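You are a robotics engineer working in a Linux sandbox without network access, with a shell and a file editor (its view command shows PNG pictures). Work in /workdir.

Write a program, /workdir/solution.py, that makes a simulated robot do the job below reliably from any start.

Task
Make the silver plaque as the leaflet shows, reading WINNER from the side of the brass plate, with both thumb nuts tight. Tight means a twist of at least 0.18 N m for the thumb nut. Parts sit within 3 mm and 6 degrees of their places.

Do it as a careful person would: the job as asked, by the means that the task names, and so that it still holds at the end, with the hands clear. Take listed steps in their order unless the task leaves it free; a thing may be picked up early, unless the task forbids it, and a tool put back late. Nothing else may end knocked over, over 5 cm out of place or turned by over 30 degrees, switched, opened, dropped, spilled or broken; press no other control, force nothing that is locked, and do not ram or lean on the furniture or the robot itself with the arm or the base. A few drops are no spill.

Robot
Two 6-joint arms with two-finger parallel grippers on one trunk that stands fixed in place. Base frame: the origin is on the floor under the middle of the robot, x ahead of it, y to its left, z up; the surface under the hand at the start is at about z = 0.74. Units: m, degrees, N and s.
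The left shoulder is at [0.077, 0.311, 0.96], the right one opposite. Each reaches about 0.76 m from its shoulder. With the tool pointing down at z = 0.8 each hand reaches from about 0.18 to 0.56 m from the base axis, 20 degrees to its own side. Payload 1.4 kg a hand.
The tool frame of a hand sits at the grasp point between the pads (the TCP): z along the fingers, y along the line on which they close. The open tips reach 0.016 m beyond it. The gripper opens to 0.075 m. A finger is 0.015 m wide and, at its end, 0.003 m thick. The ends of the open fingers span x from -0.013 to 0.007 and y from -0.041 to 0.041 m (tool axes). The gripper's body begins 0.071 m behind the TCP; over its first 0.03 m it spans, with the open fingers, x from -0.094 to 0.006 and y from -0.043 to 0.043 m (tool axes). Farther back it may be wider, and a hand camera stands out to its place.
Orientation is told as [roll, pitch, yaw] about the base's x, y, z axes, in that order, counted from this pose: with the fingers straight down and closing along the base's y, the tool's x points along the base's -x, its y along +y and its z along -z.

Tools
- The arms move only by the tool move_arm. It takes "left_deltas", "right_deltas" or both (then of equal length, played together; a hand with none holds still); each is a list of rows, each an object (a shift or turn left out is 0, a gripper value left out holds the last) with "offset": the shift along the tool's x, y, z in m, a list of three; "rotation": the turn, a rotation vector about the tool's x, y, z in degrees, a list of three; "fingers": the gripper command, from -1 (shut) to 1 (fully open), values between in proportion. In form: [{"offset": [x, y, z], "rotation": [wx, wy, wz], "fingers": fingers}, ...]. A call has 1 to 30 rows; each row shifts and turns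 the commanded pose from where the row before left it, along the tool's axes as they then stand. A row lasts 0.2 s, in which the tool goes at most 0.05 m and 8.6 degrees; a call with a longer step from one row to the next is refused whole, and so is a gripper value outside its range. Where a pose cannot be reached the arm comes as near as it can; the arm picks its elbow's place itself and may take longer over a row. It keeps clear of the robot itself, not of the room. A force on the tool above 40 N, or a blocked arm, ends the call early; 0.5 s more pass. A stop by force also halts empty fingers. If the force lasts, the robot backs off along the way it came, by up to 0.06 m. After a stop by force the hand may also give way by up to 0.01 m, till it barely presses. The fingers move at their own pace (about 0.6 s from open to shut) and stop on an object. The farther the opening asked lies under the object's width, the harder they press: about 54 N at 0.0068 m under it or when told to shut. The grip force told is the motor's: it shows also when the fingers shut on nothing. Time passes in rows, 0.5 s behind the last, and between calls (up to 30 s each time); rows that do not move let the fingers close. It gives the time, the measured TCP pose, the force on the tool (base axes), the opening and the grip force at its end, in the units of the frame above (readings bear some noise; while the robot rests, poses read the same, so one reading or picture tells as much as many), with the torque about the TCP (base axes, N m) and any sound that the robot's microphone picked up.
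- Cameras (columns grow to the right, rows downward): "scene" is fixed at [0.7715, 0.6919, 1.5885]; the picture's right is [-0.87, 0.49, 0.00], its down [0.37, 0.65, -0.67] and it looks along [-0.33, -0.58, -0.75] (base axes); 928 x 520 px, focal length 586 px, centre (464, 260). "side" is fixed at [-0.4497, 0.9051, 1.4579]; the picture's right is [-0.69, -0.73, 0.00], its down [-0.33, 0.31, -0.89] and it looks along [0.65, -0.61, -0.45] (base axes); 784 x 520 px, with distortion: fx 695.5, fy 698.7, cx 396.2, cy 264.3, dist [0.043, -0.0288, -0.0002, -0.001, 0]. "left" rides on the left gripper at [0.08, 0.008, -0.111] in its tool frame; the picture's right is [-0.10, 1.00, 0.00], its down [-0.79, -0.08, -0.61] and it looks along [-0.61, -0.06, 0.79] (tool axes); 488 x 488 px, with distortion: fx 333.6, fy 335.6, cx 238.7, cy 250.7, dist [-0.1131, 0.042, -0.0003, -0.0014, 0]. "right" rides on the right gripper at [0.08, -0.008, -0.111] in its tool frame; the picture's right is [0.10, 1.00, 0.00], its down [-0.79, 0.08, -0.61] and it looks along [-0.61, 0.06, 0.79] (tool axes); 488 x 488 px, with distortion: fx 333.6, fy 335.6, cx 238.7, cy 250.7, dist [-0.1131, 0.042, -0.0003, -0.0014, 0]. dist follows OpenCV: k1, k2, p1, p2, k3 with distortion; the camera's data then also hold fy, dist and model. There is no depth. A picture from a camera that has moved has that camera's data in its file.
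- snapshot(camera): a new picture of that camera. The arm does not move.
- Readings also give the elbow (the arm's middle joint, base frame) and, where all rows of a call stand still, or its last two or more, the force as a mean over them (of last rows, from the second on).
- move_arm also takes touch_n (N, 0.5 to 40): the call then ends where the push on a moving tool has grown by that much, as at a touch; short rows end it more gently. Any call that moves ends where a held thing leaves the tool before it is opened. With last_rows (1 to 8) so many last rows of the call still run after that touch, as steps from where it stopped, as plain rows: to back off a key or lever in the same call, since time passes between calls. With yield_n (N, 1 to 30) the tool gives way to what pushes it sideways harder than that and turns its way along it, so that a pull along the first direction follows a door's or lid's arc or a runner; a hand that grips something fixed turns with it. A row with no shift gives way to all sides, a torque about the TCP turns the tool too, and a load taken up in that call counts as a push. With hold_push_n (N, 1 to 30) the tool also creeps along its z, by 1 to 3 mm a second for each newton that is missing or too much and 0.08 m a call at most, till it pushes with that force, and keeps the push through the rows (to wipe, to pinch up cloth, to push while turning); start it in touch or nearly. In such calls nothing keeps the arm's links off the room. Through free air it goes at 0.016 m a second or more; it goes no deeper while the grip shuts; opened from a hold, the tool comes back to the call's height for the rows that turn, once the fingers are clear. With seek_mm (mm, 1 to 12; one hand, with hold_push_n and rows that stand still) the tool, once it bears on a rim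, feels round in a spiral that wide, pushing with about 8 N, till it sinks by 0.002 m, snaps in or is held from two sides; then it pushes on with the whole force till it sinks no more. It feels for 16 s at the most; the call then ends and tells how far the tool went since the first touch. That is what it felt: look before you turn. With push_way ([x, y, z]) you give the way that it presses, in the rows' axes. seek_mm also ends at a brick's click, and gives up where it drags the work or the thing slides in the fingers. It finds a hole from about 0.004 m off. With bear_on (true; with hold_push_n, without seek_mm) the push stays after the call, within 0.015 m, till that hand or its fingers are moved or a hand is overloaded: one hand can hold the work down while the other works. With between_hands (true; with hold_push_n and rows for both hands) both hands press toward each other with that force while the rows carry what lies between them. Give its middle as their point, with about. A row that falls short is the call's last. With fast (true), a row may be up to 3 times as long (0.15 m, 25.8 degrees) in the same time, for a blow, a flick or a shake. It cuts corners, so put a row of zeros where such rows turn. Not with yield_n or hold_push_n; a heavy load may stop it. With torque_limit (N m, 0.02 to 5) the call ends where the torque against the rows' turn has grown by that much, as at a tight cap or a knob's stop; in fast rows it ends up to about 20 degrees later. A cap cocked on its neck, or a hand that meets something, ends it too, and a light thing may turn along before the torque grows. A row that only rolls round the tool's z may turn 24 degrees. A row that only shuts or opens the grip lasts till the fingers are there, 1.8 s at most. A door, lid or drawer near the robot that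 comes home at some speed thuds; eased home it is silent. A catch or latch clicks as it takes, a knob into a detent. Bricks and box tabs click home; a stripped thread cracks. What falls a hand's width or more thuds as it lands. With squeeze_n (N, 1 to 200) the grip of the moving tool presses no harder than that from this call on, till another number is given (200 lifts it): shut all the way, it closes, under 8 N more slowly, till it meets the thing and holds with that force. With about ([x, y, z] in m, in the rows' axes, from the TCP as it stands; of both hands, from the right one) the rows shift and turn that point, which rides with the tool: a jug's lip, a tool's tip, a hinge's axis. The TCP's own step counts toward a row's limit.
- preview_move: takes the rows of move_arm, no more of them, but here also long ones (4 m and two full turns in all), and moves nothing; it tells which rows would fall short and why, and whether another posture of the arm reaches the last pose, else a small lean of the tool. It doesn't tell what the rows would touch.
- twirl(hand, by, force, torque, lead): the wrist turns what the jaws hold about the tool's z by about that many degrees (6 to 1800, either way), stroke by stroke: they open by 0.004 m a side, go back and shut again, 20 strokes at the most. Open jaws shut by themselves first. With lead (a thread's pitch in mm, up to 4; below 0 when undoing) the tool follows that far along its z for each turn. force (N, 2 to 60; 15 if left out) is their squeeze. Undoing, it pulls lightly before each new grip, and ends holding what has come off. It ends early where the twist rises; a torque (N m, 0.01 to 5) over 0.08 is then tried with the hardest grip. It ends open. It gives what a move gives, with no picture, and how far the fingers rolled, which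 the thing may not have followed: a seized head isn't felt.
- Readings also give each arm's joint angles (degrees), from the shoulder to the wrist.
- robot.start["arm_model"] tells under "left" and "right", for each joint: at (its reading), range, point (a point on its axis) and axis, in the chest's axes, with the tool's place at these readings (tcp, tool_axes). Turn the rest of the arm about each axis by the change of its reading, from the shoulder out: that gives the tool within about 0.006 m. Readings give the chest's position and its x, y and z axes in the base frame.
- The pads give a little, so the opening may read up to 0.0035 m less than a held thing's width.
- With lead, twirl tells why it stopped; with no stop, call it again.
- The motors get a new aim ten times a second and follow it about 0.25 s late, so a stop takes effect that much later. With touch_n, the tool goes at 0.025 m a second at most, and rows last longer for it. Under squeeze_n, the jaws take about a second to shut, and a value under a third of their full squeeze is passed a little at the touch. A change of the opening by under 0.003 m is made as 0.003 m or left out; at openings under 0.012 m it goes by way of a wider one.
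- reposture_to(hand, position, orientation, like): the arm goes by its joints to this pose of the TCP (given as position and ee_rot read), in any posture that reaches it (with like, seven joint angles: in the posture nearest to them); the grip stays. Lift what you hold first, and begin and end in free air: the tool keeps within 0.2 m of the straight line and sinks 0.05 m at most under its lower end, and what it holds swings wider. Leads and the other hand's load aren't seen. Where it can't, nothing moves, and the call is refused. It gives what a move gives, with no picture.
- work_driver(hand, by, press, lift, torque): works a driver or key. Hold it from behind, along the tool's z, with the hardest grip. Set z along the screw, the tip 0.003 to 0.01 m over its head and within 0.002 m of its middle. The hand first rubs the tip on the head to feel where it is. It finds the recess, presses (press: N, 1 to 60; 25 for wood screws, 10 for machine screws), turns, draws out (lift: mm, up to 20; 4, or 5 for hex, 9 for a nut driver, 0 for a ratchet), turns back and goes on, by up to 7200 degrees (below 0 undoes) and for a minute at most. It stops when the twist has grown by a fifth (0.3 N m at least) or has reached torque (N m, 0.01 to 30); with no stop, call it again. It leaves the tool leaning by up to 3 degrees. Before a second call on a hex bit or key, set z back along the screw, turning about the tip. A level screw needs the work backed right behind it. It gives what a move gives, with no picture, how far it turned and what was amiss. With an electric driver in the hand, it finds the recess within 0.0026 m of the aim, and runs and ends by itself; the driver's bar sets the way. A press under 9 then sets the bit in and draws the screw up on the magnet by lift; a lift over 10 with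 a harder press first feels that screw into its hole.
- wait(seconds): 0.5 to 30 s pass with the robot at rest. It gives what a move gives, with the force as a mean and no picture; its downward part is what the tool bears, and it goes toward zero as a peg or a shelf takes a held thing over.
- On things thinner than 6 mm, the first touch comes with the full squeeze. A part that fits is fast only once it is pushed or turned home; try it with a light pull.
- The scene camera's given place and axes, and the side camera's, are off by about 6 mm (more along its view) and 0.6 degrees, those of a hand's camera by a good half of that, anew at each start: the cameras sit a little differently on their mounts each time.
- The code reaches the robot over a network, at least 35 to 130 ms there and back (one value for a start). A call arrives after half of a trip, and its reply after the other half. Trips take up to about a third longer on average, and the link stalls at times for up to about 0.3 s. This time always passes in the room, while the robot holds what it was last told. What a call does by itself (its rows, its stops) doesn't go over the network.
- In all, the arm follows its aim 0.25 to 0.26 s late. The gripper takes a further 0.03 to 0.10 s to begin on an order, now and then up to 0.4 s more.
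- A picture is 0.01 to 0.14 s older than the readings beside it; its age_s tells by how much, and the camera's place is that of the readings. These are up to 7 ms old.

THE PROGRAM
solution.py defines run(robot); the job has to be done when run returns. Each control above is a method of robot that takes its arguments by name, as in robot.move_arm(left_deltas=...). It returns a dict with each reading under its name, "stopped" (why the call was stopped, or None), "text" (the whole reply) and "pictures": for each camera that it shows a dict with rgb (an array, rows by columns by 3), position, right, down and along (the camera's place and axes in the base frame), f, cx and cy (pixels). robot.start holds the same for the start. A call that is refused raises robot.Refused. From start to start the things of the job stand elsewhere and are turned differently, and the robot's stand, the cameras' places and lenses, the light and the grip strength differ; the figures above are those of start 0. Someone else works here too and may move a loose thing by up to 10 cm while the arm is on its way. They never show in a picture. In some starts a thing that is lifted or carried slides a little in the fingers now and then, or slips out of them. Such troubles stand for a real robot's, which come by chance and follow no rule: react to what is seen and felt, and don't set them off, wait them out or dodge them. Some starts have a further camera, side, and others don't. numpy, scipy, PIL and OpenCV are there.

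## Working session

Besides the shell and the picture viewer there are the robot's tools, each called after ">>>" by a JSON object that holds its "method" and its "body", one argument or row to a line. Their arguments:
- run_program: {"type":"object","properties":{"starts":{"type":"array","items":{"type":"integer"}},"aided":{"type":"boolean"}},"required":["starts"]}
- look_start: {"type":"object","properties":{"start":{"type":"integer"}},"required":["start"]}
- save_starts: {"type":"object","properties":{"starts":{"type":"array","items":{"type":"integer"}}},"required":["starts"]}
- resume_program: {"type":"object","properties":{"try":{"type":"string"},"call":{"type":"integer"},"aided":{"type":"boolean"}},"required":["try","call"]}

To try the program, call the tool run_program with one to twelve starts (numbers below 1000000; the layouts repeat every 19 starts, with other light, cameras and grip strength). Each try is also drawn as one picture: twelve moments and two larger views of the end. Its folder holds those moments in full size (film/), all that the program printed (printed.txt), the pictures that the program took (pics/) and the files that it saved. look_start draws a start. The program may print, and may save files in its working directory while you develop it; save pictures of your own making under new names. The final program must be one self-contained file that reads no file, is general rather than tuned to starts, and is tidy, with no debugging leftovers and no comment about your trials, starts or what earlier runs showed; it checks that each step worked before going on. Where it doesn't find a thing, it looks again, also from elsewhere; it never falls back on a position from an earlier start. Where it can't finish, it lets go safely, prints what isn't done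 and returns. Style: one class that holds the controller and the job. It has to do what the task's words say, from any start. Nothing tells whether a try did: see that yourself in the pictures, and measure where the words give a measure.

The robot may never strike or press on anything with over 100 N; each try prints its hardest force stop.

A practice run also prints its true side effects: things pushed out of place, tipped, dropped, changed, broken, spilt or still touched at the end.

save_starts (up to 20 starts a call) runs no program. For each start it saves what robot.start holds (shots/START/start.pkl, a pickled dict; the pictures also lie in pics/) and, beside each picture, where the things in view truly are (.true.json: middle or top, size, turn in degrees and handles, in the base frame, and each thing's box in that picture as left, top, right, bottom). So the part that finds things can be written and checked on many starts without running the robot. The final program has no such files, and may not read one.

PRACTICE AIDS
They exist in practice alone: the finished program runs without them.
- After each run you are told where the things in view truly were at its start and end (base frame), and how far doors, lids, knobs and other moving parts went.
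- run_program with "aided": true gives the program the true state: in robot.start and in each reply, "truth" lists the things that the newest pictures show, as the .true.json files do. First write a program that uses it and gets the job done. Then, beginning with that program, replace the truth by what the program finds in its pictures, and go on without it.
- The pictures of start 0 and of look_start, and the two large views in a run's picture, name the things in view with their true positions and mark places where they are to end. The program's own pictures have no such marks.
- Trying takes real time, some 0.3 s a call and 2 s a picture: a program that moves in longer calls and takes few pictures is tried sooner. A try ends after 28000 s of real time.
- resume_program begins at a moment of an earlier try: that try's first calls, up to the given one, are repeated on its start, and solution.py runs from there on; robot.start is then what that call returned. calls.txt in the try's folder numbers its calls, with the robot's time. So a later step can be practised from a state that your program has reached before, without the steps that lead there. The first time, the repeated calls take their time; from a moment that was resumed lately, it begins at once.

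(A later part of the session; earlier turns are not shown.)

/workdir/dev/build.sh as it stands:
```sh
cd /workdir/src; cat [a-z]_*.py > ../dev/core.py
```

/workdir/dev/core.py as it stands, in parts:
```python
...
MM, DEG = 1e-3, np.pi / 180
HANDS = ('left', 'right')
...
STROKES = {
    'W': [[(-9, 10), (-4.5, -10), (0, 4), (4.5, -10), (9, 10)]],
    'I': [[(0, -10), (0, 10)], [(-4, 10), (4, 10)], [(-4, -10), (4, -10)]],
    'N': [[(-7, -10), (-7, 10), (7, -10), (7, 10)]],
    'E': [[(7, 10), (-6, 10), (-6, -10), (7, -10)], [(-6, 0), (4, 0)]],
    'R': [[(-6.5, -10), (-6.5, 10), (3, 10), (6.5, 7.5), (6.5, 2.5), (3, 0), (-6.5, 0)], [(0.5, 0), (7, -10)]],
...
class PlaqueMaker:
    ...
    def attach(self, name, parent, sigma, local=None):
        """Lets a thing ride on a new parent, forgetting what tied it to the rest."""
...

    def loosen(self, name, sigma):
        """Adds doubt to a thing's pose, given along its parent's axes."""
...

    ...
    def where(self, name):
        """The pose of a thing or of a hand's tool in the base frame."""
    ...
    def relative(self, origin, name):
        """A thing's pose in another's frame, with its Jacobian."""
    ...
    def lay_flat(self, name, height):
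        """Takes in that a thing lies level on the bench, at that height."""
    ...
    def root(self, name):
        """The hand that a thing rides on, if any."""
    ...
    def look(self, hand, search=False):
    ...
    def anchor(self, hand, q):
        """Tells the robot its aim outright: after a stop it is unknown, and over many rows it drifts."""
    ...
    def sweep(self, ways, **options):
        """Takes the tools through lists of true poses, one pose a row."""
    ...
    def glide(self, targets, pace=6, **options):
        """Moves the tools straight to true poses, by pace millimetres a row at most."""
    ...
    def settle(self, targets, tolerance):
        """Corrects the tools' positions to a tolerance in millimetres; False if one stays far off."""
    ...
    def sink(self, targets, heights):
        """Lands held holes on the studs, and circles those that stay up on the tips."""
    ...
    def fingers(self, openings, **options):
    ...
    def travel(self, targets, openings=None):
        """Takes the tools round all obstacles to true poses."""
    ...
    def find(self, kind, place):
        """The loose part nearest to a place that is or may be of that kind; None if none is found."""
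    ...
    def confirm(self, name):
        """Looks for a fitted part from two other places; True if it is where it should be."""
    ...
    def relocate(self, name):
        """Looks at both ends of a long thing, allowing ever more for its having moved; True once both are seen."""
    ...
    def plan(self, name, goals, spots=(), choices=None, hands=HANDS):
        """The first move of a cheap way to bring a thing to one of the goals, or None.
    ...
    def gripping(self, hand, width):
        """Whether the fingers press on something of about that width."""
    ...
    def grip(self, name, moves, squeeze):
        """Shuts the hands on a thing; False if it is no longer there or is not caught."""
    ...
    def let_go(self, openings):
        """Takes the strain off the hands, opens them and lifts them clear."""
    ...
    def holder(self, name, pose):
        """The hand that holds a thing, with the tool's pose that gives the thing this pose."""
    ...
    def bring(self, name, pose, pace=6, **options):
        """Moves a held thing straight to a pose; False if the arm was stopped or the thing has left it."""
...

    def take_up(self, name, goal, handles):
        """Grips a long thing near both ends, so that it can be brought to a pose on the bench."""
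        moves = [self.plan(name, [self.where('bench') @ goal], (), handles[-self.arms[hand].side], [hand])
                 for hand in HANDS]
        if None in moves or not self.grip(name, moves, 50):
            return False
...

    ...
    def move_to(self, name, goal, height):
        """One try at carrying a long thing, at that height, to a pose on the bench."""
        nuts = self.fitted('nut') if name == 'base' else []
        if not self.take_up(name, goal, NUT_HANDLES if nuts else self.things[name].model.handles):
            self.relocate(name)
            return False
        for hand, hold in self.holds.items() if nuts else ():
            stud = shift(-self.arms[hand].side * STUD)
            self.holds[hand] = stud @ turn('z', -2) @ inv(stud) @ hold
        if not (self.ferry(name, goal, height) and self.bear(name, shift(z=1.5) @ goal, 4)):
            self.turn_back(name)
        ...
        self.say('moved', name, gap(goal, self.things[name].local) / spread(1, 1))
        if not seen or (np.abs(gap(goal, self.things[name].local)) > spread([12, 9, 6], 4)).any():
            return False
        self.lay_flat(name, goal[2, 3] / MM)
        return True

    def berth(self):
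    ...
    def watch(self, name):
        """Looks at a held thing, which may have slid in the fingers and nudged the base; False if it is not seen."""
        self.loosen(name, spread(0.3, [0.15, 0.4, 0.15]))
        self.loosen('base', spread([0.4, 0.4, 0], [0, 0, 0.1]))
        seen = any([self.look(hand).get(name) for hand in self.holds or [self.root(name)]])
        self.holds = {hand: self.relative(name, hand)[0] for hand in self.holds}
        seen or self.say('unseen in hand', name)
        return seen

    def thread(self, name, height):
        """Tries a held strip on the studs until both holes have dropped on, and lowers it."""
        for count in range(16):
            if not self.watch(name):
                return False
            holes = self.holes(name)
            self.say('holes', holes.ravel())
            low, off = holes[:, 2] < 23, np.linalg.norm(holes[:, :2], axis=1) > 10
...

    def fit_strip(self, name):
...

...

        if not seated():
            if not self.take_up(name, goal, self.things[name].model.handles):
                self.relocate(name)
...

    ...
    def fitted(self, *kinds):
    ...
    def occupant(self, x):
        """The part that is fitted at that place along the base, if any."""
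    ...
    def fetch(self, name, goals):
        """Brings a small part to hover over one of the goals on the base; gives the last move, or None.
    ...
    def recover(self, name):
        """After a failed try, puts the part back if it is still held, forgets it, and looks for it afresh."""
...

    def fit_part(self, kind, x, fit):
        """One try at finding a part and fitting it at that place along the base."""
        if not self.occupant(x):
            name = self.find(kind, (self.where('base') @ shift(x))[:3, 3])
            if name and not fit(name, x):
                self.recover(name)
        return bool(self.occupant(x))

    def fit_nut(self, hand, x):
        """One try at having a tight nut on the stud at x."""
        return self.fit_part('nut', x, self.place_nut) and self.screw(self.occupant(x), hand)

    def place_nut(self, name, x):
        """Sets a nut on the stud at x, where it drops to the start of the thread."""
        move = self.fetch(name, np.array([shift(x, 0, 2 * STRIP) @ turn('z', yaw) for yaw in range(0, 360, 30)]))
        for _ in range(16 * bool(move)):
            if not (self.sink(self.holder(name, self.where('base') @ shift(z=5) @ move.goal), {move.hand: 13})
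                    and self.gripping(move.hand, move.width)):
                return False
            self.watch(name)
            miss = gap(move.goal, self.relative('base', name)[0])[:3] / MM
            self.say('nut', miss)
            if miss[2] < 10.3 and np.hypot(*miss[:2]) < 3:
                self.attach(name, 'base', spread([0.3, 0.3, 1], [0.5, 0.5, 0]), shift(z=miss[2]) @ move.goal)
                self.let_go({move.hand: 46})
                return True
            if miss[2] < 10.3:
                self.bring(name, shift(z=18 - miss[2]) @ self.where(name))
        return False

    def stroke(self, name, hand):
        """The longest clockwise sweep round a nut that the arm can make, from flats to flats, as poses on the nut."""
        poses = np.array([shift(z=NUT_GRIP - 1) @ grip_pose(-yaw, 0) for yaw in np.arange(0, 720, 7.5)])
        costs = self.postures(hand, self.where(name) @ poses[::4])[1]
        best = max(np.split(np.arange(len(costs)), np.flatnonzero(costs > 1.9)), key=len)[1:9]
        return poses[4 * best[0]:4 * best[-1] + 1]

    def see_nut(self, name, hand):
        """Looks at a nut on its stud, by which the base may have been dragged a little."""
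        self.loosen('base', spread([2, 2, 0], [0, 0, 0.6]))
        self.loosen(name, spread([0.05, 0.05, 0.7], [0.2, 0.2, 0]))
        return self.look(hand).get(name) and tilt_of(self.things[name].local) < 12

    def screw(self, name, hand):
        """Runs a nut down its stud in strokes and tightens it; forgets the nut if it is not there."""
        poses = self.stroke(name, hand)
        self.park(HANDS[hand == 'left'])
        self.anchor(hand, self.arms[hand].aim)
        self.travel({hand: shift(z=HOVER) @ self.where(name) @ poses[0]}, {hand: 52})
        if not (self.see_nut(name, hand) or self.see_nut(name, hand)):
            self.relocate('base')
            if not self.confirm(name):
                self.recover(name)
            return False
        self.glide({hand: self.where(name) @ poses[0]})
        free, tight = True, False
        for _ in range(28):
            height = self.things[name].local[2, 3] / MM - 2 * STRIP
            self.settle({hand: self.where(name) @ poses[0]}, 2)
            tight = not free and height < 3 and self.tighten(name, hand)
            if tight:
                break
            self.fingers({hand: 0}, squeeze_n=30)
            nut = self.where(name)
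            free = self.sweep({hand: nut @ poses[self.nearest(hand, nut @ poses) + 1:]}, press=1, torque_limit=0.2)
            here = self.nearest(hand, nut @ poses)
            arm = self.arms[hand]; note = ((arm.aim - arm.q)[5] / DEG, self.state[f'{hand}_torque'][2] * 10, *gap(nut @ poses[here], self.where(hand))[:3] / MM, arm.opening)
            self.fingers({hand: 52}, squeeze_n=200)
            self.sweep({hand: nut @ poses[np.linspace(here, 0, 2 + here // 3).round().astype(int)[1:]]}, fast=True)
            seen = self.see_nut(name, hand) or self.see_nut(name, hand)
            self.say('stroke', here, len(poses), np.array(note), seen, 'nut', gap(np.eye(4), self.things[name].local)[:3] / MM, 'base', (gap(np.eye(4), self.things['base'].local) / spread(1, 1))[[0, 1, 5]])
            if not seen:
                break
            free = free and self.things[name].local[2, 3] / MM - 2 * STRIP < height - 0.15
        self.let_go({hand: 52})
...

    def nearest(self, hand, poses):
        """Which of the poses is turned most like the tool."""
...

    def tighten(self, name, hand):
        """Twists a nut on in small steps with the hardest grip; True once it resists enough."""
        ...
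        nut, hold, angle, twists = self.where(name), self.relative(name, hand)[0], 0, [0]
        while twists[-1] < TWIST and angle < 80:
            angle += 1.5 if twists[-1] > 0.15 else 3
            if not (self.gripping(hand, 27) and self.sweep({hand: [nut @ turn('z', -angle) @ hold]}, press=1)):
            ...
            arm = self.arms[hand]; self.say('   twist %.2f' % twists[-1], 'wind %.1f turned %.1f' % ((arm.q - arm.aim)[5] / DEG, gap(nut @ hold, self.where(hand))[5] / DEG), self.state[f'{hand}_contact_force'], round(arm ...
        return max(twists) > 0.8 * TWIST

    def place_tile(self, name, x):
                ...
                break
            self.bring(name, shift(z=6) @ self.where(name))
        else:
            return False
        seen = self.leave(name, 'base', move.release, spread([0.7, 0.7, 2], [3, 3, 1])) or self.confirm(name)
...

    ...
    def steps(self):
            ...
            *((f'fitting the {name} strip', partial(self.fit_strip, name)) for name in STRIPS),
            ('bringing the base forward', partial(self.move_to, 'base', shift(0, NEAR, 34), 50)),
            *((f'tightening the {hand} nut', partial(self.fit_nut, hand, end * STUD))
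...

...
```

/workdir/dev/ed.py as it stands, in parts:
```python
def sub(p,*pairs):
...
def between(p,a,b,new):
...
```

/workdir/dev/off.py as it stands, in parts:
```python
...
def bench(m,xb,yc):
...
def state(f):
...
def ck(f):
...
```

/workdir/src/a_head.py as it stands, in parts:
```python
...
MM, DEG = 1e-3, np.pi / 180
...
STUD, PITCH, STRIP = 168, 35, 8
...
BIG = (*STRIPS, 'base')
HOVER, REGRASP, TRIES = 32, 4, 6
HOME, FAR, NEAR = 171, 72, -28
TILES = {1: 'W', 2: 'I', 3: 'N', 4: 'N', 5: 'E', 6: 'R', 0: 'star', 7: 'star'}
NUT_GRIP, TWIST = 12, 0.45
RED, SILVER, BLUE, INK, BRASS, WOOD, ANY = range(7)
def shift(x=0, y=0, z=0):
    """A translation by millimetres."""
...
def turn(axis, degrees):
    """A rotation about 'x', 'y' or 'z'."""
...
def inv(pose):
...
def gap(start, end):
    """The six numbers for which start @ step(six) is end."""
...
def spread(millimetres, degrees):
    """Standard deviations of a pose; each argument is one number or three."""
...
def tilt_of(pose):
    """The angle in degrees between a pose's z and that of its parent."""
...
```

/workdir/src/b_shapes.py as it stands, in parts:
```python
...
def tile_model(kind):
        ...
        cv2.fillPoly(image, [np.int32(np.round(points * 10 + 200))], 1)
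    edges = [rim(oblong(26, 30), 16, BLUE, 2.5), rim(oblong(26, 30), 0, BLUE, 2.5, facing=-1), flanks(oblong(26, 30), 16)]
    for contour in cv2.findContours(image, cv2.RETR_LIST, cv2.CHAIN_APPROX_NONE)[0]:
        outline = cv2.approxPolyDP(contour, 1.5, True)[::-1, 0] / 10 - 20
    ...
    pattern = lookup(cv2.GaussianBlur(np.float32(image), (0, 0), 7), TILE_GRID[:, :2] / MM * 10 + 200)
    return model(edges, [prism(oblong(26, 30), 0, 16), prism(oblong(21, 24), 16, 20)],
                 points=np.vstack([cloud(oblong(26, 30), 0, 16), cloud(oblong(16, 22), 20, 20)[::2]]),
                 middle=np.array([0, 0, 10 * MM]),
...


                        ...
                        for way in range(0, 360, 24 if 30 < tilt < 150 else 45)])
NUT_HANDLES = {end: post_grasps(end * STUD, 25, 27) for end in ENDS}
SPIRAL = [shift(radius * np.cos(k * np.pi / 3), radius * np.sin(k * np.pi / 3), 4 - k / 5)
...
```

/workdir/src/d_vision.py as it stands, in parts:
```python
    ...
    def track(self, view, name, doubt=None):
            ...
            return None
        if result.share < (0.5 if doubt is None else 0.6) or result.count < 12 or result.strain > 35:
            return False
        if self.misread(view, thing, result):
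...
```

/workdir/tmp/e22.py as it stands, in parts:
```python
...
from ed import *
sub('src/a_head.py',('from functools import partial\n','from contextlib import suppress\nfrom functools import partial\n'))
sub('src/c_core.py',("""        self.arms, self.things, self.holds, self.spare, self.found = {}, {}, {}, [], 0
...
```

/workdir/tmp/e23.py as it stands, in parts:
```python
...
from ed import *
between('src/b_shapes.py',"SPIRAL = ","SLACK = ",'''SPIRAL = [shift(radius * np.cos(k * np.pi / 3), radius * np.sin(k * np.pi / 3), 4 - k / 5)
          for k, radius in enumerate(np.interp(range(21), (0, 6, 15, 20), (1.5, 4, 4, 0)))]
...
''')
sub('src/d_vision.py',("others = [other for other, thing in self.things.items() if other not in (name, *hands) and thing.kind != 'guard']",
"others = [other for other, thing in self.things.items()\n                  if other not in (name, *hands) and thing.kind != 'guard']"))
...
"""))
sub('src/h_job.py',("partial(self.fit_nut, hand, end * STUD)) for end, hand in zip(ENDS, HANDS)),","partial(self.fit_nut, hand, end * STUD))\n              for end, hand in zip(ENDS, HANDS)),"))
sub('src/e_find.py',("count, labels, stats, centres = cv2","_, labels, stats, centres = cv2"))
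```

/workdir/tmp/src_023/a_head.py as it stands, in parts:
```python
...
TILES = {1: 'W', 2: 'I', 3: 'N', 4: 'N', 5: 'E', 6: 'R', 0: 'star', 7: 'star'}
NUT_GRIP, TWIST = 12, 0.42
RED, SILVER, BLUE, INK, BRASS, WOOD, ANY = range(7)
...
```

```bash
cd /workdir; for f in runs/02[1-9]*/say.txt; do grep "\] nut \[" $f | sed 's/.*nut \[//; s/\]//' | awk '$3<10.3{printf "(%s %s %s) ",$1,$2,$3}'; done; echo; cat dev/off.py
cat > tmp/t60.py <<'E'
"""base sight while a small part is held near the base"""
import sys;sys.path.insert(0,'dev')
from off import *
for run in sys.argv[1:]:
    out=[]
    for f in sorted(glob.glob(f'runs/{run}/dbg/*.pkl')):
        n=int(f[-8:-4])
        if n<160: continue
        d=pickle.load(open(f,'rb'))
        held=[k for k,t in d['things'].items() if t.parent in HANDS and t.kind in (*STROKES,'nut')]
        if not held: continue
        m,v=state(f)
        p=m.relative('base',held[0])[0][:3,3]/MM
        if abs(p[1])>15 or abs(p[0])>185: continue
        r=m.track(v,'base');L=m.last
        out.append('%d:%s%s'%(n,held[0][:3],'None' if L is None else '%s%.2f/%d/%.0f'%('+' if r else '-!!',L.share,L.count,L.strain)))
    print(run,' '.join(out))
E
timeout 500 python tmp/t60.py 029_start117 029_start109 028_start141 028_start131 028_start118
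```

```text
(0.3 -0.6 8.1) (0.3 -0.3 7.4) (0.8 0.3 7.9) (0.1 -0.2 8.) (0.5 0.7 7.4) (-0.6 -1.1 8.5) (-1. 0.2 8.1) (0.3 0. 8.5) (-0.3 0.8 8.) (1.2 -0.4 7.7) (-0.3 0.7 7.5) (0.5 -0.3 7.4) (-1.5 -0.4 8.3) (0.1 0.4 7.1) (-0.6 -0. 8.6) (-0.1 -0.7 7.7) (0. -0.9 7.2) (-0.1 -0.2 7.) (-0.8 -0.6 7.) (1.3 -1.6 5.7) (0.5 -0.8 8.) (-1. -0.6 8.4) (-0.2 1.2 7.9) (0.5 0.8 8.3) (0.1 -0.5 7.9) (-1.4 1.4 2.1) (-0.2 1.2 8.3) (1.3 -1.1 8.5) (0.1 -0. 7.9) (-0.8 0.1 8.7) (0. -2.1 2.2) (-0.3 0.2 7.9) (-1.1 -0.9 8.3) (2.2 0.1 3.1) (-1.5 1.9 3.7) (57.7 -17.9 -9.3) (72. -19.3 -34.2) (73.2 -16.9 -49.2) (61.6 -19.9 -32.4) (74.6 -53.5 -30.9) (77.3 -52.5 -34.) (78.5 -52.5 -29.2) (75.3 -51.1 -24.8) (73.5 -50.6 -24.3) (79.1 -52.9 -32.2) (81. -52.8 -34.4) (79.8 -51.2 -31.8) (77.1 -51.6 -29.9) (77.2 -51.1 -28.4) (81.5 -52.7 -31.7) (81.9 -52.3 -33.3) 
"""offline replay helpers"""
import sys,pickle,time,json,glob; sys.path.insert(0,'/workdir/dev')
from core import *
from mont import mont
np.set_printoptions(precision=2,suppress=True,linewidth=190)
def loadpic(f):
    p=json.load(open(f[:-4]+'.json'));p['rgb']=cv2.imread(f)[:,:,::-1].copy();return p
def frames(run):
    L=pickle.load(open(f'/workdir/runs/{run}/log.pkl','rb'));out=[]
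    files=[f for f in sorted(glob.glob(f'/workdir/runs/{run}/pics/*.png')) if '/000_' not in f]
    S=[l for l in L if l['kind']=='snapshot']
    for l,f in zip(S,files):
        h=l['kw']['camera']
        if h in HANDS: out.append((h,l['state'],l['cmd'][h],l.get('pic') or loadpic(f)))
    return out
def setstate(m,h,state,cmd):
    m.state=state;T=np.eye(4);T[:3,3]=cmd[0];T[:3,:3]=cmd[1]
    m.arms[h].aim=m.solve(lambda a:m.nominal(h,a),T,m.read_joints(h))[0];m.take_readings(h);m.fade_slack(h)
def draw(im,r,col=(0,255,0),k=1):
    if r is None: return
    for u,e,f in zip(r.targets,r.misses,r.found): cv2.circle(im,tuple(np.round((u+.5)*k-.5).astype(int)),1,col if f and abs(e)<1 else (255,0,255),-1)
def bench(m,xb,yc):
    m.add('bench','camera',None,shift((xb-.157)*1e3,yc*1e3,749)@turn('z',-90),spread([3,3,.1],[.02,.02,.3]))
    for n,y,z,s in(('rest',0,0,1),('mat',0,0,1),('leaflet',0,0,1),('window',-45,12,1),('backing',43,12,1),('base',172,24,1)):
        m.add(n,'base 0' if n=='base' else n,'bench',shift(0,y,z),spread([2,2,.2],[.1,.03,.5]))
def state(f):
    d=pickle.load(open(f,'rb'));m=PlaqueMaker.__new__(PlaqueMaker);hand,pic=d.pop('view');m.__dict__.update(d)
    for t in m.things.values(): t.kind='base 0' if t.kind=='base' else t.kind;t.model=MODELS[t.kind]
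    for a in m.arms.values(): a.__dict__.setdefault('weight',0)
    m.say=print;m.holds=getattr(m,'holds',{})
    return m,m.make_view(hand,pic)
def ck(f):
    d=pickle.load(open(f,'rb'));m=PlaqueMaker.__new__(PlaqueMaker);m.__dict__.update(d)
    for t in m.things.values(): t.model=MODELS[t.kind]
    m.say=print
    return m
029_start117 198:nut+0.81/125/7 202:nut+0.80/106/5 206:nut+0.80/105/3 209:nut+0.83/102/2 298:nut+0.65/102/33 302:nut+0.64/86/9 387:W 4+0.91/165/4 391:W 4+0.93/127/4 420:I 7+0.86/176/2 424:I 7+0.86/133/3 438:N 2+0.93/163/5 442:N 2+0.89/124/1 470:N 9+0.88/148/2 474:N 9+0.87/122/1 488:E 1+0.84/125/3 492:E 1+0.88/112/2 514:R 1+0.75/90/6 518:R 1+0.82/93/1 550:sta+0.95/143/8 554:sta+0.91/100/3 585:sta+0.70/93/6 589:sta+0.73/79/1
029_start109 193:nut+0.96/165/1 197:nut+0.91/116/15 201:nut+0.87/112/9 204:nut+0.88/107/5 301:nut-!!0.05/8/10 304:nut-!!0.05/6/10 371:nut+0.87/144/2 375:nut+0.86/121/2 379:nut+0.85/122/5 383:nut+0.85/105/1 468:W 1+0.94/178/2 472:W 1+0.90/125/2 502:I 6+0.98/185/1 506:I 6+0.92/132/5 520:N 3+0.94/181/1 524:N 3+0.90/171/4 551:N 1+0.96/158/1 555:N 1+0.91/130/1 601:E 2+0.96/151/2 605:E 2+0.93/125/2 622:R 1+0.94/111/2 626:R 1+0.95/106/4 659:sta+0.91/137/1 663:sta+0.85/89/1 680:sta+0.97/144/3 684:sta+0.93/101/2
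028_start141 186:nut+0.88/132/1 190:nut+0.94/117/6 194:nut+0.93/119/2 197:nut+0.99/116/4 283:nut+0.84/123/4 287:nut+0.86/99/14 391:W 1+0.98/236/6 395:W 1+0.93/181/4 410:I 8+0.95/143/11 414:I 8+0.75/115/6 427:N 1+0.92/156/4 431:N 1+0.73/121/6 446:N 3+0.94/135/8 450:N 3+0.68/109/4 455:N 3+0.66/105/3 460:N 3+0.68/106/3 465:N 3+0.69/109/3 470:N 3+0.67/106/3 475:N 3+0.66/101/4 480:N 3+0.69/105/3 485:N 3+0.69/108/3 490:N 3+0.69/108/3 495:N 3+0.68/107/2 513:N 1+0.93/137/7 517:N 1+0.69/108/6 522:N 1+0.69/108/2 527:N 1+0.67/107/2 532:N 1+0.68/107/3 537:N 1+0.69/109/2 542:N 1+0.66/105/3 547:N 1+0.68/109/1 552:N 1+0.67/107/2 557:N 1+0.68/107/2 562:N 1+0.68/110/1 582:N 1+0.97/141/5 586:N 1+0.68/107/3 591:N 1+0.70/114/2 596:N 1+0.69/108/2 601:N 1+0.68/106/1 606:N 1+0.68/104/2 611:N 1+0.69/108/2 616:N 1+0.67/106/2 621:N 1+0.68/104/3 626:N 1+0.67/102/2 631:N 1+0.67/105/9 652:N 1+0.91/133/3 656:N 1+0.69/108/4 714:E 1+0.93/125/5 718:E 1+0.67/88/3 771:R 4+0.96/187/4 775:R 4+0.84/108/4 803:sta+0.98/113/3 807:sta+0.99/98/1 822:sta+0.93/121/6 826:sta+0.87/86/3
028_start131 207:nut+0.88/155/1 211:nut+0.83/114/10 214:nut+0.88/103/4 303:nut+0.90/156/13 307:nut+0.92/130/6 311:nut+0.92/130/4 315:nut+0.94/136/4 319:nut+0.91/131/2 322:nut+0.92/120/1 413:W 2+0.97/193/4 417:W 2+0.92/141/2 430:I 7+0.89/193/5 434:I 7+0.75/162/4 439:I 7+0.74/159/1 444:I 7+0.72/156/2 449:I 7+0.71/155/1 454:I 7+0.74/159/2 459:I 7+0.74/160/0 464:I 7+0.74/158/1 469:I 7+0.74/156/1 474:I 7+0.75/160/1 479:I 7+0.74/156/2 500:I 1+0.91/186/2 504:I 1+0.73/151/1 509:I 1+0.72/151/0 514:I 1+0.72/156/1 519:I 1+0.72/154/0 524:I 1+0.72/155/1 529:I 1+0.72/156/3 534:I 1+0.72/155/3 539:I 1+0.72/155/1 544:I 1+0.73/158/1 549:I 1+0.73/156/3 568:I 1+0.88/184/1 572:I 1+0.74/166/2 586:N 1+0.98/155/5 590:N 1+0.73/126/14 595:N 1+0.74/131/2 600:N 1+0.75/129/2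 605:N 1+0.74/130/3 610:N 1+0.75/131/2 615:N 1+0.76/132/2 620:N 1+0.75/132/1 625:N 1+0.77/134/2 630:N 1+0.75/131/3 635:N 1+0.76/131/2 657:N 1+0.96/164/9 661:N 1+0.72/119/29 666:N 1+0.72/125/1 671:N 1+0.72/125/1 676:N 1+0.72/127/2 681:N 1+0.74/130/2 727:N 1+0.97/175/3 731:N 1+0.95/142/1 751:E 1+0.99/145/1 755:E 1+0.96/131/1 789:R 5+0.99/120/0 793:R 5+0.95/119/1 822:sta+0.98/138/2 826:sta+0.94/98/1 840:sta+0.98/129/1 844:sta+0.97/100/11
028_start118 170:nut+0.78/120/5 174:nut+0.82/99/5 273:nut+0.83/146/2 277:nut+0.78/111/15 281:nut+0.81/114/1 285:nut+0.86/108/2 378:W 3+0.84/164/9 382:W 3+0.74/111/6 409:I 7+0.82/161/3 413:I 7+0.77/114/2 427:N 1+0.87/171/2 431:N 1+0.77/148/5 444:N 1+0.81/145/7 448:N 1+0.67/124/14 453:N 1+0.65/121/3 458:N 1+0.69/128/4 463:N 1+0.67/126/2 468:N 1+0.68/128/9 473:N 1+0.67/125/7 478:N 1+0.68/128/8 483:N 1+0.71/131/4 488:N 1+0.68/126/4 493:N 1+0.69/128/7 514:N 1+0.77/147/2 518:N 1+0.67/121/5 531:E 4+0.91/134/5 535:E 4+0.83/110/2 563:R 6+0.90/122/2 567:R 6+0.90/96/5 579:sta+0.60/117/5 583:sta+0.52/75/9 588:sta+0.60/92/5 593:sta-!!0.46/66/5 598:sta+0.51/80/2 603:sta+0.62/97/1 608:sta+0.55/84/5 613:sta+0.61/96/3 618:sta+0.59/93/3 623:sta+0.56/88/2 628:sta+0.57/85/3 667:sta+0.85/118/3 671:sta+0.70/76/7 684:sta+0.85/157/2 688:sta+0.65/93/3 693:sta+0.72/111/8 698:sta+0.71/103/4
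```

```bash
cd /workdir; python - <<'E'
import cv2,numpy as np
fs=['runs/028_start118/dbg/0579.jpg','runs/028_start118/dbg/0593.jpg','runs/029_start117/dbg/0298.jpg']
cv2.imwrite('tmp/m.png',np.hstack([cv2.resize(cv2.imread(f),None,fx=1.3,fy=1.3) for f in fs]))
E
```

```text
(no output)
```

View /workdir/tmp/m.png

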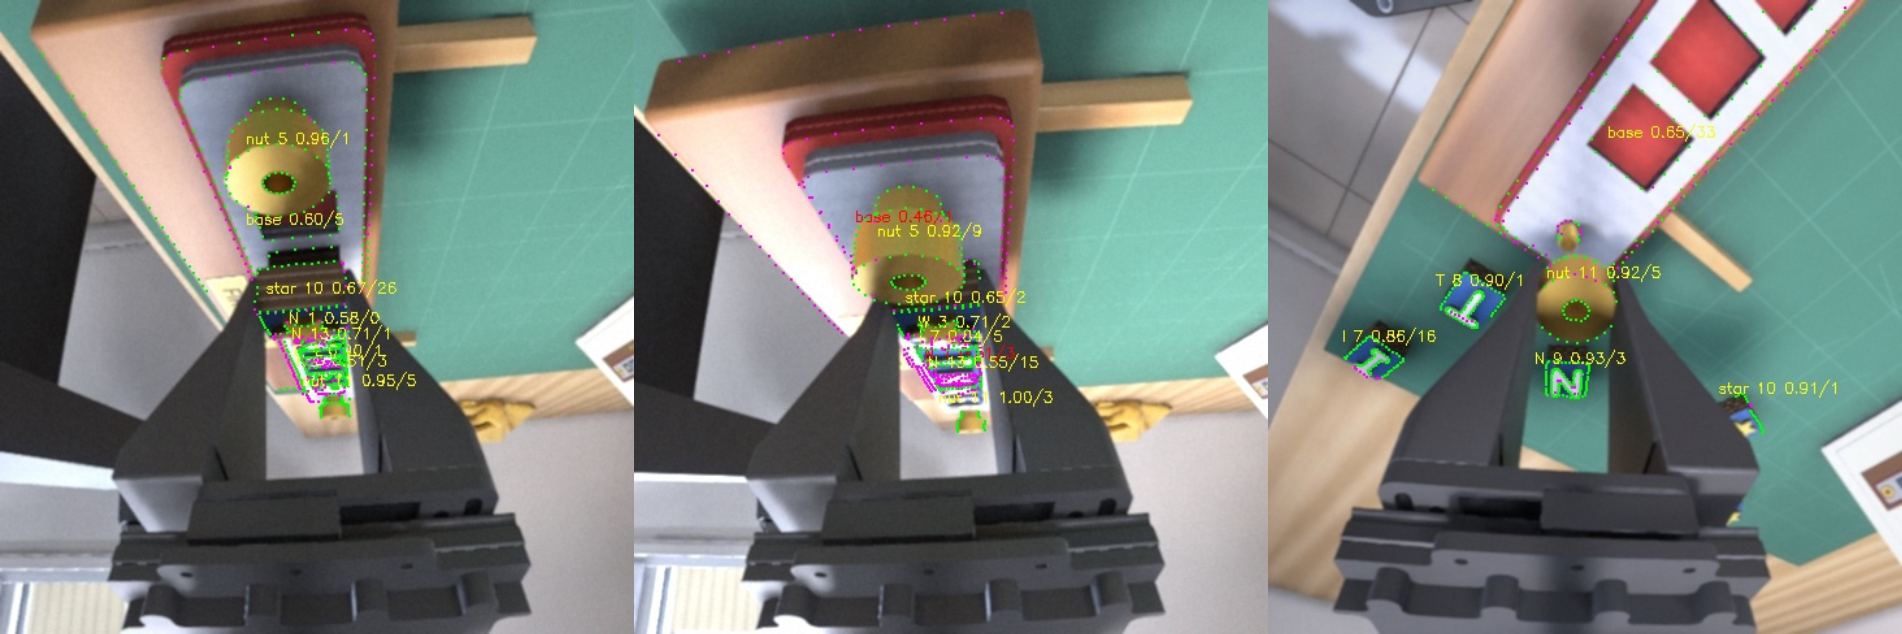

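```bash
cd /workdir; cp -r src tmp/src_029; cat dev/ed.py; cat > tmp/e60.py <<'E'
import sys;sys.path.insert(0,'dev')
from ed import *
F='src/h_job.py'
sub(F,'''    def take_up(self, name, goal, handles):
        """Grips a long thing near both ends, so that it can be brought to a pose on the bench."""
        moves = [self.plan(name, [self.where('bench') @ goal], (), handles[-self.arms[hand].side], [hand])
                 for hand in HANDS]
''','''    def capped(self, name, hand):
        """Whether the thing is the base and has a nut at that hand's end."""
        return name == 'base' and bool(self.occupant(-self.arms[hand].side * STUD))

    def handle(self, name, hand, goal):
        """The move by which a hand takes its end of a long thing to a pose on the bench, or None."""
        handles = NUT_HANDLES if self.capped(name, hand) else self.things[name].model.handles
        return self.plan(name, [self.where('bench') @ goal], (), handles[-self.arms[hand].side], [hand])

    def take_up(self, name, goal):
        """Grips a long thing near both ends, so that it can be brought to a pose on the bench."""
        moves = [self.handle(name, hand, goal) for hand in HANDS]
''')
sub(F,'''        nuts = self.fitted('nut') if name == 'base' else []
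        if not self.take_up(name, goal, NUT_HANDLES if nuts else self.things[name].model.handles):
            self.relocate(name)
            return False
        for hand, hold in self.holds.items() if nuts else ():
            stud = shift(-self.arms[hand].side * STUD)
            self.holds[hand] = stud @ turn('z', -2) @ inv(stud) @ hold
''','''        if not self.take_up(name, goal):
            self.relocate(name)
            return False
        for hand, hold in self.holds.items():
            # A hand that holds a nut leans the way that tightens it.
            stud = shift(-self.arms[hand].side * STUD)
            self.holds[hand] = stud @ turn('z', -2 * self.capped(name, hand)) @ inv(stud) @ hold
''')
sub(F,'''        if not seen or (np.abs(gap(goal, self.things[name].local)) > spread([12, 9, 6], 4)).any():
            return False
        self.lay_flat(name, goal[2, 3] / MM)
        return True
''','''        if not (seen and self.lies_at(name, goal)):
            return False
        self.lay_flat(name, goal[2, 3] / MM)
        return True

    def lies_at(self, name, pose):
        return (np.abs(gap(pose, self.things[name].local)) < spread([12, 9, 6], 4)).all()
''')
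sub(F,"if not self.take_up(name, goal, self.things[name].model.handles):","if not self.take_up(name, goal):")
sub(F,'''        """Looks at a held thing, which may have slid in the fingers and nudged the base; False if it is not seen."""''',
'''        """Looks at a held thing, which may have slid in the fingers and nudged the base; gives all that is seen."""''')
sub(F,'''        seen = any([self.look(hand).get(name) for hand in self.holds or [self.root(name)]])
        self.holds = {hand: self.relative(name, hand)[0] for hand in self.holds}
        seen or self.say('unseen in hand', name)
''','''        seen = {other for hand in self.holds or [self.root(name)] for other, sight in self.look(hand).items() if sight}
        self.holds = {hand: self.relative(name, hand)[0] for hand in self.holds}
        {name, 'base'} <= seen or self.say('unseen in hand', {name, 'base'} - seen)
''')
sub(F,'''            if not self.watch(name):
                return False
            holes''','''            if name not in self.watch(name):
                return False
            holes''')
sub(F,'''            self.watch(name)
            if move.final:
                return move
''','''            seen = self.watch(name)
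            if move.final:
                return move if 'base' in seen or 'base' in self.watch(name) else None
''')
between(F,'    def fit_part(','    def stroke(','''    def fit_part(self, kind, x, fit):
        """One try at finding a part and fitting it at that place along the base, which has to lie in its place."""
        if not self.occupant(x) and (self.lies_at('base', WORKPLACE) or self.move_to('base', WORKPLACE, 50)):
            name = self.find(kind, (self.where('base') @ shift(x))[:3, 3])
            if name and not fit(name, x):
                self.recover(name)
                self.relocate('base')
        return bool(self.occupant(x))

    def fit_nut(self, hand, x):
        """One try at having a tight nut on the stud at x; the other hand keeps the base from turning along."""
        if not self.fit_part('nut', x, self.place_nut):
            return False
        name, brace = self.occupant(x), self.handle('base', HANDS[hand == 'left'], self.things['base'].local)
        tight = False
        if brace and self.grip('base', [brace], 15):
            tight = self.screw(name, hand)
            self.let_go({hand: 52, brace.hand: brace.release})
        if not tight:
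            self.relocate('base')
            if not self.confirm(name):
                self.recover(name)
        return tight

    def place_nut(self, name, x):
        """Sets a nut on the stud at x, where it drops to the start of the thread."""
        move = self.fetch(name, np.array([shift(x, 0, 2 * STRIP) @ turn('z', yaw) for yaw in range(0, 360, 30)]))
        for _ in range(16 * bool(move)):
            if not (self.sink(self.holder(name, self.where('base') @ shift(z=5) @ move.goal), {move.hand: 13})
                    and self.gripping(move.hand, move.width) and 'base' in self.watch(name)):
                return False
            miss = gap(move.goal, self.relative('base', name)[0])[:3] / MM
            self.say('nut', miss)
            if miss[2] < 10.3 and np.hypot(*miss[:2]) < 3:
                self.attach(name, 'base', spread([0.3, 0.3, 1], [0.5, 0.5, 0]), shift(z=miss[2]) @ move.goal)
                self.let_go({move.hand: 46})
                return True
            if np.hypot(*miss[:2]) > ASTRAY:
                return False
            if miss[2] < 10.3:
                self.bring(name, shift(z=18 - miss[2]) @ self.where(name))
        return False

''')
between(F,'    def see_nut(','    def nearest(','''    def see_nut(self, name, hand):
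        """Whether the nut is seen upright on its stud, by which the base may have been dragged a little."""
        for _ in range(2):
            self.loosen('base', spread([1.5, 1.5, 0], [0, 0, 0.4]))
            self.loosen(name, spread([0.05, 0.05, 0.7], [0.2, 0.2, 0]))
            if self.look(hand).get(name) and tilt_of(self.things[name].local) < 12:
                return True
        return False

    def screw(self, name, hand):
        """Runs a nut down its stud in strokes and tightens it."""
        poses = self.stroke(name, hand)
        self.anchor(hand, self.arms[hand].aim)
        self.travel({hand: shift(z=HOVER) @ self.where(name) @ poses[0]}, {hand: 52})
        if not (self.see_nut(name, hand) and self.glide({hand: self.where(name) @ poses[0]})):
            return False
        free = True
        for _ in range(28):
            height = self.things[name].local[2, 3] / MM - 2 * STRIP
            if not self.settle({hand: self.where(name) @ poses[0]}, 2):
                return False
            if not free and height < 3 and self.tighten(name, hand):
                return True
            self.fingers({hand: 0}, squeeze_n=30)
            nut = self.where(name)
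            free = self.sweep({hand: nut @ poses[self.nearest(hand, nut @ poses) + 1:]}, press=1, torque_limit=0.2)
            here = self.nearest(hand, nut @ poses)
            arm = self.arms[hand]; note = ((arm.aim - arm.q)[5] / DEG, self.state[f'{hand}_torque'][2] * 10, *gap(nut @ poses[here], self.where(hand))[:3] / MM, arm.opening)
            self.fingers({hand: 52}, squeeze_n=200)
            self.sweep({hand: nut @ poses[np.linspace(here, 0, 2 + here // 3).round().astype(int)[1:]]}, fast=True)
            if not self.see_nut(name, hand):
                return False
            self.say('stroke', here, len(poses), np.array(note), True, 'nut', gap(np.eye(4), self.things[name].local)[:3] / MM, 'base', (gap(np.eye(4), self.things['base'].local) / spread(1, 1))[[0, 1, 5]])
            free = free and self.things[name].local[2, 3] / MM - 2 * STRIP < height - 0.15
        return False

''')
sub(F,'''0, [0]
        while twists[-1] < TWIST and angle < 80:''','''0, [0, 0]
        while np.mean(twists[-2:]) < TWIST and angle < 80:''')
sub(F,"return max(twists) > 0.8 * TWIST","return np.convolve(twists, [0.5, 0.5]).max() > 0.85 * TWIST")
sub(F,'''                break
            self.bring(name, shift(z=6) @ self.where(name))
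''','''                break
            if np.abs(miss()[:2]).max() > ASTRAY:
                return False
            self.bring(name, shift(z=6) @ self.where(name))
''')
sub(F,"partial(self.move_to, 'base', shift(0, NEAR, 34), 50)","partial(self.move_to, 'base', WORKPLACE, 50)")
sub('src/a_head.py',"HOVER, REGRASP, TRIES = 32, 4, 6\nHOME, FAR, NEAR = 171, 72, -28","HOVER, ASTRAY, REGRASP, TRIES = 32, 12, 4, 6\nHOME, FAR, NEAR = 171, 72, -28")
sub('src/a_head.py',"NUT_GRIP, TWIST = 12, 0.45","NUT_GRIP, TWIST = 12, 0.42")
sub('src/b_shapes.py',"NUT_HANDLES = {","WORKPLACE = shift(0, NEAR, 34)\nNUT_HANDLES = {")
sub('src/d_vision.py','''        if result.share < (0.5 if doubt is None else 0.6) or result.count < 12 or result.strain > 35:
''','''        needed = 0.6 if doubt is not None else 0.42 if name == 'base' else 0.5
        if result.share < needed or result.count < 12 or result.strain > 35:
''')
E
python tmp/e60.py && sh dev/build.sh && grep -c . dev/core.py; awk '{print $2}' runs/029*/settle.txt | sort | uniq -c; grep -h "^[0-9]* [5-9] " runs/02[89]*/settle.txt | cut -c1-120 | head -20
```

```text
def sub(p,*pairs):
    s=open(p).read()
    for a,b in pairs:
        assert a in s,(p,a)
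        s=s.replace(a,b)
    open(p,'w').write(s)
def between(p,a,b,new):
    s=open(p).read();i=s.index(a);j=s.index(b,i+1) if b else len(s)
    open(p,'w').write(s[:i]+new+s[j:])
    107 0
     27 1
     15 2
     14 3
      6 4
     11 5
662 5 [array([0.4, 1.2, 2.4])]
130 5 [array([ 0.2, -1.5, -2.1]), array([-0.8, -1.3, -2.2])]
50 5 [array([ 0.5,  0.4, -0. ]), array([-2.3, -1.8, -1.8])]
90 5 [array([ 0.1, -0.2,  0.2]), array([0.2, 0.8, 1.7])]
653 5 [array([-0.2,  0.2, -0.4])]
785 5 [array([-1.9, -0.7,  2.9])]
864 5 [array([-0.8, -0.2,  2.8]), array([-0.4,  0.3,  0.9])]
891 5 [array([-3.7,  0.4, -4.7]), array([-0.9,  0. , -0.1])]
671 5 [array([ 5.5, -0.3, -1.7])]
685 5 [array([-2.2,  0.8, -3. ])]
766 5 [array([-0.2,  1.4,  1.8])]
870 5 [array([-1.4,  0.3,  0.6]), array([0.4, 0.9, 0.6])]
586 5 [array([-6.7,  5.6, -9. ])]
50 5 [array([ 0.2,  0.3, -1.6]), array([-0.6, -1.6, -0.9])]
71 5 [array([-0.1,  1.8, -0.8]), array([-0.9, -0.2, -0.8])]
93 5 [array([ 0.3, -2.7,  1.1]), array([ 0. , -0.5,  0.6])]
194 5 [array([-0.3,  1.6,  2.8])]
376 5 [array([1.4, 0.8, 0.5])]
678 5 [array([ 5.1,  0.8, 14.4]), array([16.5, -0.3, 16.5])]
698 5 [array([ 4. ,  1.7, 16.2]), array([16.3, -1.8, 15.9])]Traceback (most recent call last):
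  File "/workdir/tmp/e60.py", line 4, in <module>
    sub(F,'''    def take_up(self, name, goal, handles):
    ~~~^^^^^^^^^^^^^^^^^^^^^^^^^^^^^^^^^^^^^^^^^^^^^^^^^
            """Grips a long thing near both ends, so that it can be brought to a pose on the bench."""
            ^^^^^^^^^^^^^^^^^^^^^^^^^^^^^^^^^^^^^^^^^^^^^^^^^^^^^^^^^^^^^^^^^^^^^^^^^^^^^^^^^^^^^^^^^^
    ...<13 lines>...
            moves = [self.handle(name, hand, goal) for hand in HANDS]
            ^^^^^^^^^^^^^^^^^^^^^^^^^^^^^^^^^^^^^^^^^^^^^^^^^^^^^^^^^
    ''')
    ^^^^
  File "/workdir/dev/ed.py", line 3, in sub
    for a,b in pairs:
        ^^^
ValueError: too many values to unpack (expected 2)
```

```bash
cd /workdir; python - <<'E'
s=open('tmp/e60.py').read()
s=s.replace("from ed import *\n","from ed import between,sub as sub_\nsub=lambda p,a,b: sub_(p,(a,b))\n")
s=s.replace("""            if not self.settle({hand: self.where(name) @ poses[0]}, 2):
                return False
""","""            self.settle({hand: self.where(name) @ poses[0]}, 2)
""")
open('tmp/e60.py','w').write(s)
E
python tmp/e60.py && sh dev/build.sh && python dev/final.py; cat dev/final.py; cat solution.py
```

```text
long 286 122 edges = [rim(oblong(26, 30), 16, BLUE, 2.5), rim(oblong(26, 
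unused top set()
unused methods set()
unknown self. set()
2004 lines
"""builds the tidy self-contained file"""
import glob,re,ast,builtins,sys
s=''.join(open(f).read() for f in sorted(glob.glob('/workdir/src/[a-z]_*.py')))
s=s.replace('result = self.last = ','result = ')
s='\n'.join(l for l in s.split('\n') if not re.search(r'self\.say\(|self\.check\(|self\.trial|; note = ',l))
open('/workdir/tmp/final.py','w').write(s)
t=ast.parse(s)
for i,l in enumerate(s.split('\n'),1):
    if len(l)>120: print('long',i,len(l),l.strip()[:60])
loads={n.id for n in ast.walk(t) if isinstance(n,ast.Name) and isinstance(n.ctx,ast.Load)}
attrs={n.attr for n in ast.walk(t) if isinstance(n,ast.Attribute)}
top=set()
for n in t.body:
    if isinstance(n,(ast.FunctionDef,ast.ClassDef)): top.add(n.name)
    elif isinstance(n,(ast.Import,ast.ImportFrom)): top|={a.asname or a.name for a in n.names}
    else: top|={x.id for x in ast.walk(n) if isinstance(x,ast.Name) and isinstance(x.ctx,ast.Store) and isinstance(n,ast.Assign)}
print('unused top',top-loads-{'run'})
cls=[n for n in t.body if isinstance(n,ast.ClassDef)][0];meths={f.name for f in cls.body if isinstance(f,ast.FunctionDef)}
print('unused methods',meths-attrs-{'__init__'})
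stored={n.attr for n in ast.walk(cls) if isinstance(n,ast.Attribute) and isinstance(n.ctx,ast.Store)}
print('unknown self.',{n.attr for n in ast.walk(cls) if isinstance(n,ast.Attribute) and isinstance(n.value,ast.Name) and n.value.id=='self'}-meths-stored)
for f in [n for n in t.body if isinstance(n,ast.FunctionDef)]+[n for n in cls.body if isinstance(n,ast.FunctionDef)]:
    st={n.id for n in ast.walk(f) if isinstance(n,ast.Name) and isinstance(n.ctx,ast.Store)}|{a.arg for n in ast.walk(f) if isinstance(n,ast.arguments) for a in n.args+n.kwonlyargs+[x for x in(n.vararg,n.kwarg) if x]}|{n.name for n in ast.walk(f) if isinstance(n,(ast.FunctionDef,ast.ExceptHandler)) and n is not f and n.name}
    ld={n.id for n in ast.walk(f) if isinstance(n,ast.Name) and isinstance(n.ctx,ast.Load)}
    if st-ld-{'_','self'}: print(f.name,'unused',st-ld-{'_','self'})
    if ld-st-top-set(dir(builtins)): print(f.name,'UNDEFINED',ld-st-top-set(dir(builtins)))
print(len(s.split('\n')),'lines')
import sys; sys.path.insert(0,'/workdir/dev')
from h import *
def run(robot):
    m=Dev(robot,5000)
    m.make()
    m.finish()
```

```bash
cd /workdir; python - <<'E'
import sys;sys.path.insert(0,'dev')
from ed import *
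sub('src/b_shapes.py',("""    edges = [rim(oblong(26, 30), 16, BLUE, 2.5), rim(oblong(26, 30), 0, BLUE, 2.5, facing=-1), flanks(oblong(26, 30), 16)]
""","""    body = oblong(26, 30)
    edges = [rim(body, 16, BLUE, 2.5), rim(body, 0, BLUE, 2.5, facing=-1), flanks(body, 16)]
"""),("""[prism(oblong(26, 30), 0, 16), prism(oblong(21, 24), 16, 20)]""","[prism(body, 0, 16), prism(oblong(21, 24), 16, 20)]"),
("np.vstack([cloud(oblong(26, 30), 0, 16), cloud(oblong(16, 22)","np.vstack([cloud(body, 0, 16), cloud(oblong(16, 22)"))
E
sh dev/build.sh; python dev/final.py
cat > tmp/t61.py <<'E'
"""brace plans from checkpoints"""
import sys;sys.path.insert(0,'dev')
from off import *
for f in ['runs/029_start109/ck_167.pkl','runs/029_start109/ck_289.pkl']+[g for g in sorted(glob.glob('runs/028_start141/ck_*.pkl'),key=lambda s:int(s.split('_')[-1][:-4]))[6:8]]:
    m=ck(f);print(f,m.fitted('nut'),m.lies_at('base',WORKPLACE))
    for h in HANDS:
        t=time.time();b=m.handle('base',h,m.things['base'].local);print('  ',h,b and (b.width,round(float(b.cost),1),b.opening,b.release,(gap(DOWN,m.where('base')@b.grasp)[3:]/DEG).round()),round(time.time()-t,1))
E
timeout 200 python tmp/t61.py
```

```text
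unused top set()
unused methods set()
unknown self. set()
2005 lines
runs/029_start109/ck_167.pkl [] True
   left (np.int64(8), 0.0, np.float64(25.0), np.float64(25.0), array([  0.,   0., -73.])) 0.1
   right (np.int64(8), 0.1, np.float64(25.0), np.float64(25.0), array([ 0., -0., 57.])) 0.1
runs/029_start109/ck_289.pkl ['nut 5'] True
   left (np.int64(27), 0.0, np.float64(44.0), np.float64(44.0), array([  0.,  -0., -73.])) 0.1
   right (np.int64(8), 0.1, np.float64(25.0), np.float64(25.0), array([-0., -0., 57.])) 0.1
runs/028_start141/ck_143.pkl [] False
   left (np.int64(8), 0.3, np.float64(25.0), np.float64(25.0), array([  0.,   0., 110.])) 0.1
   right (np.int64(8), 0.3, np.float64(25.0), np.float64(25.0), array([  -0.,    0., -110.])) 0.1
runs/028_start141/ck_272.pkl ['nut 7'] False
   left (np.int64(27), 0.3, np.float64(44.0), np.float64(44.0), array([  0.,   0., 110.])) 0.1
   right (np.int64(8), 0.2, np.float64(25.0), np.float64(25.0), array([  -0.,    0., -110.])) 0.1
```

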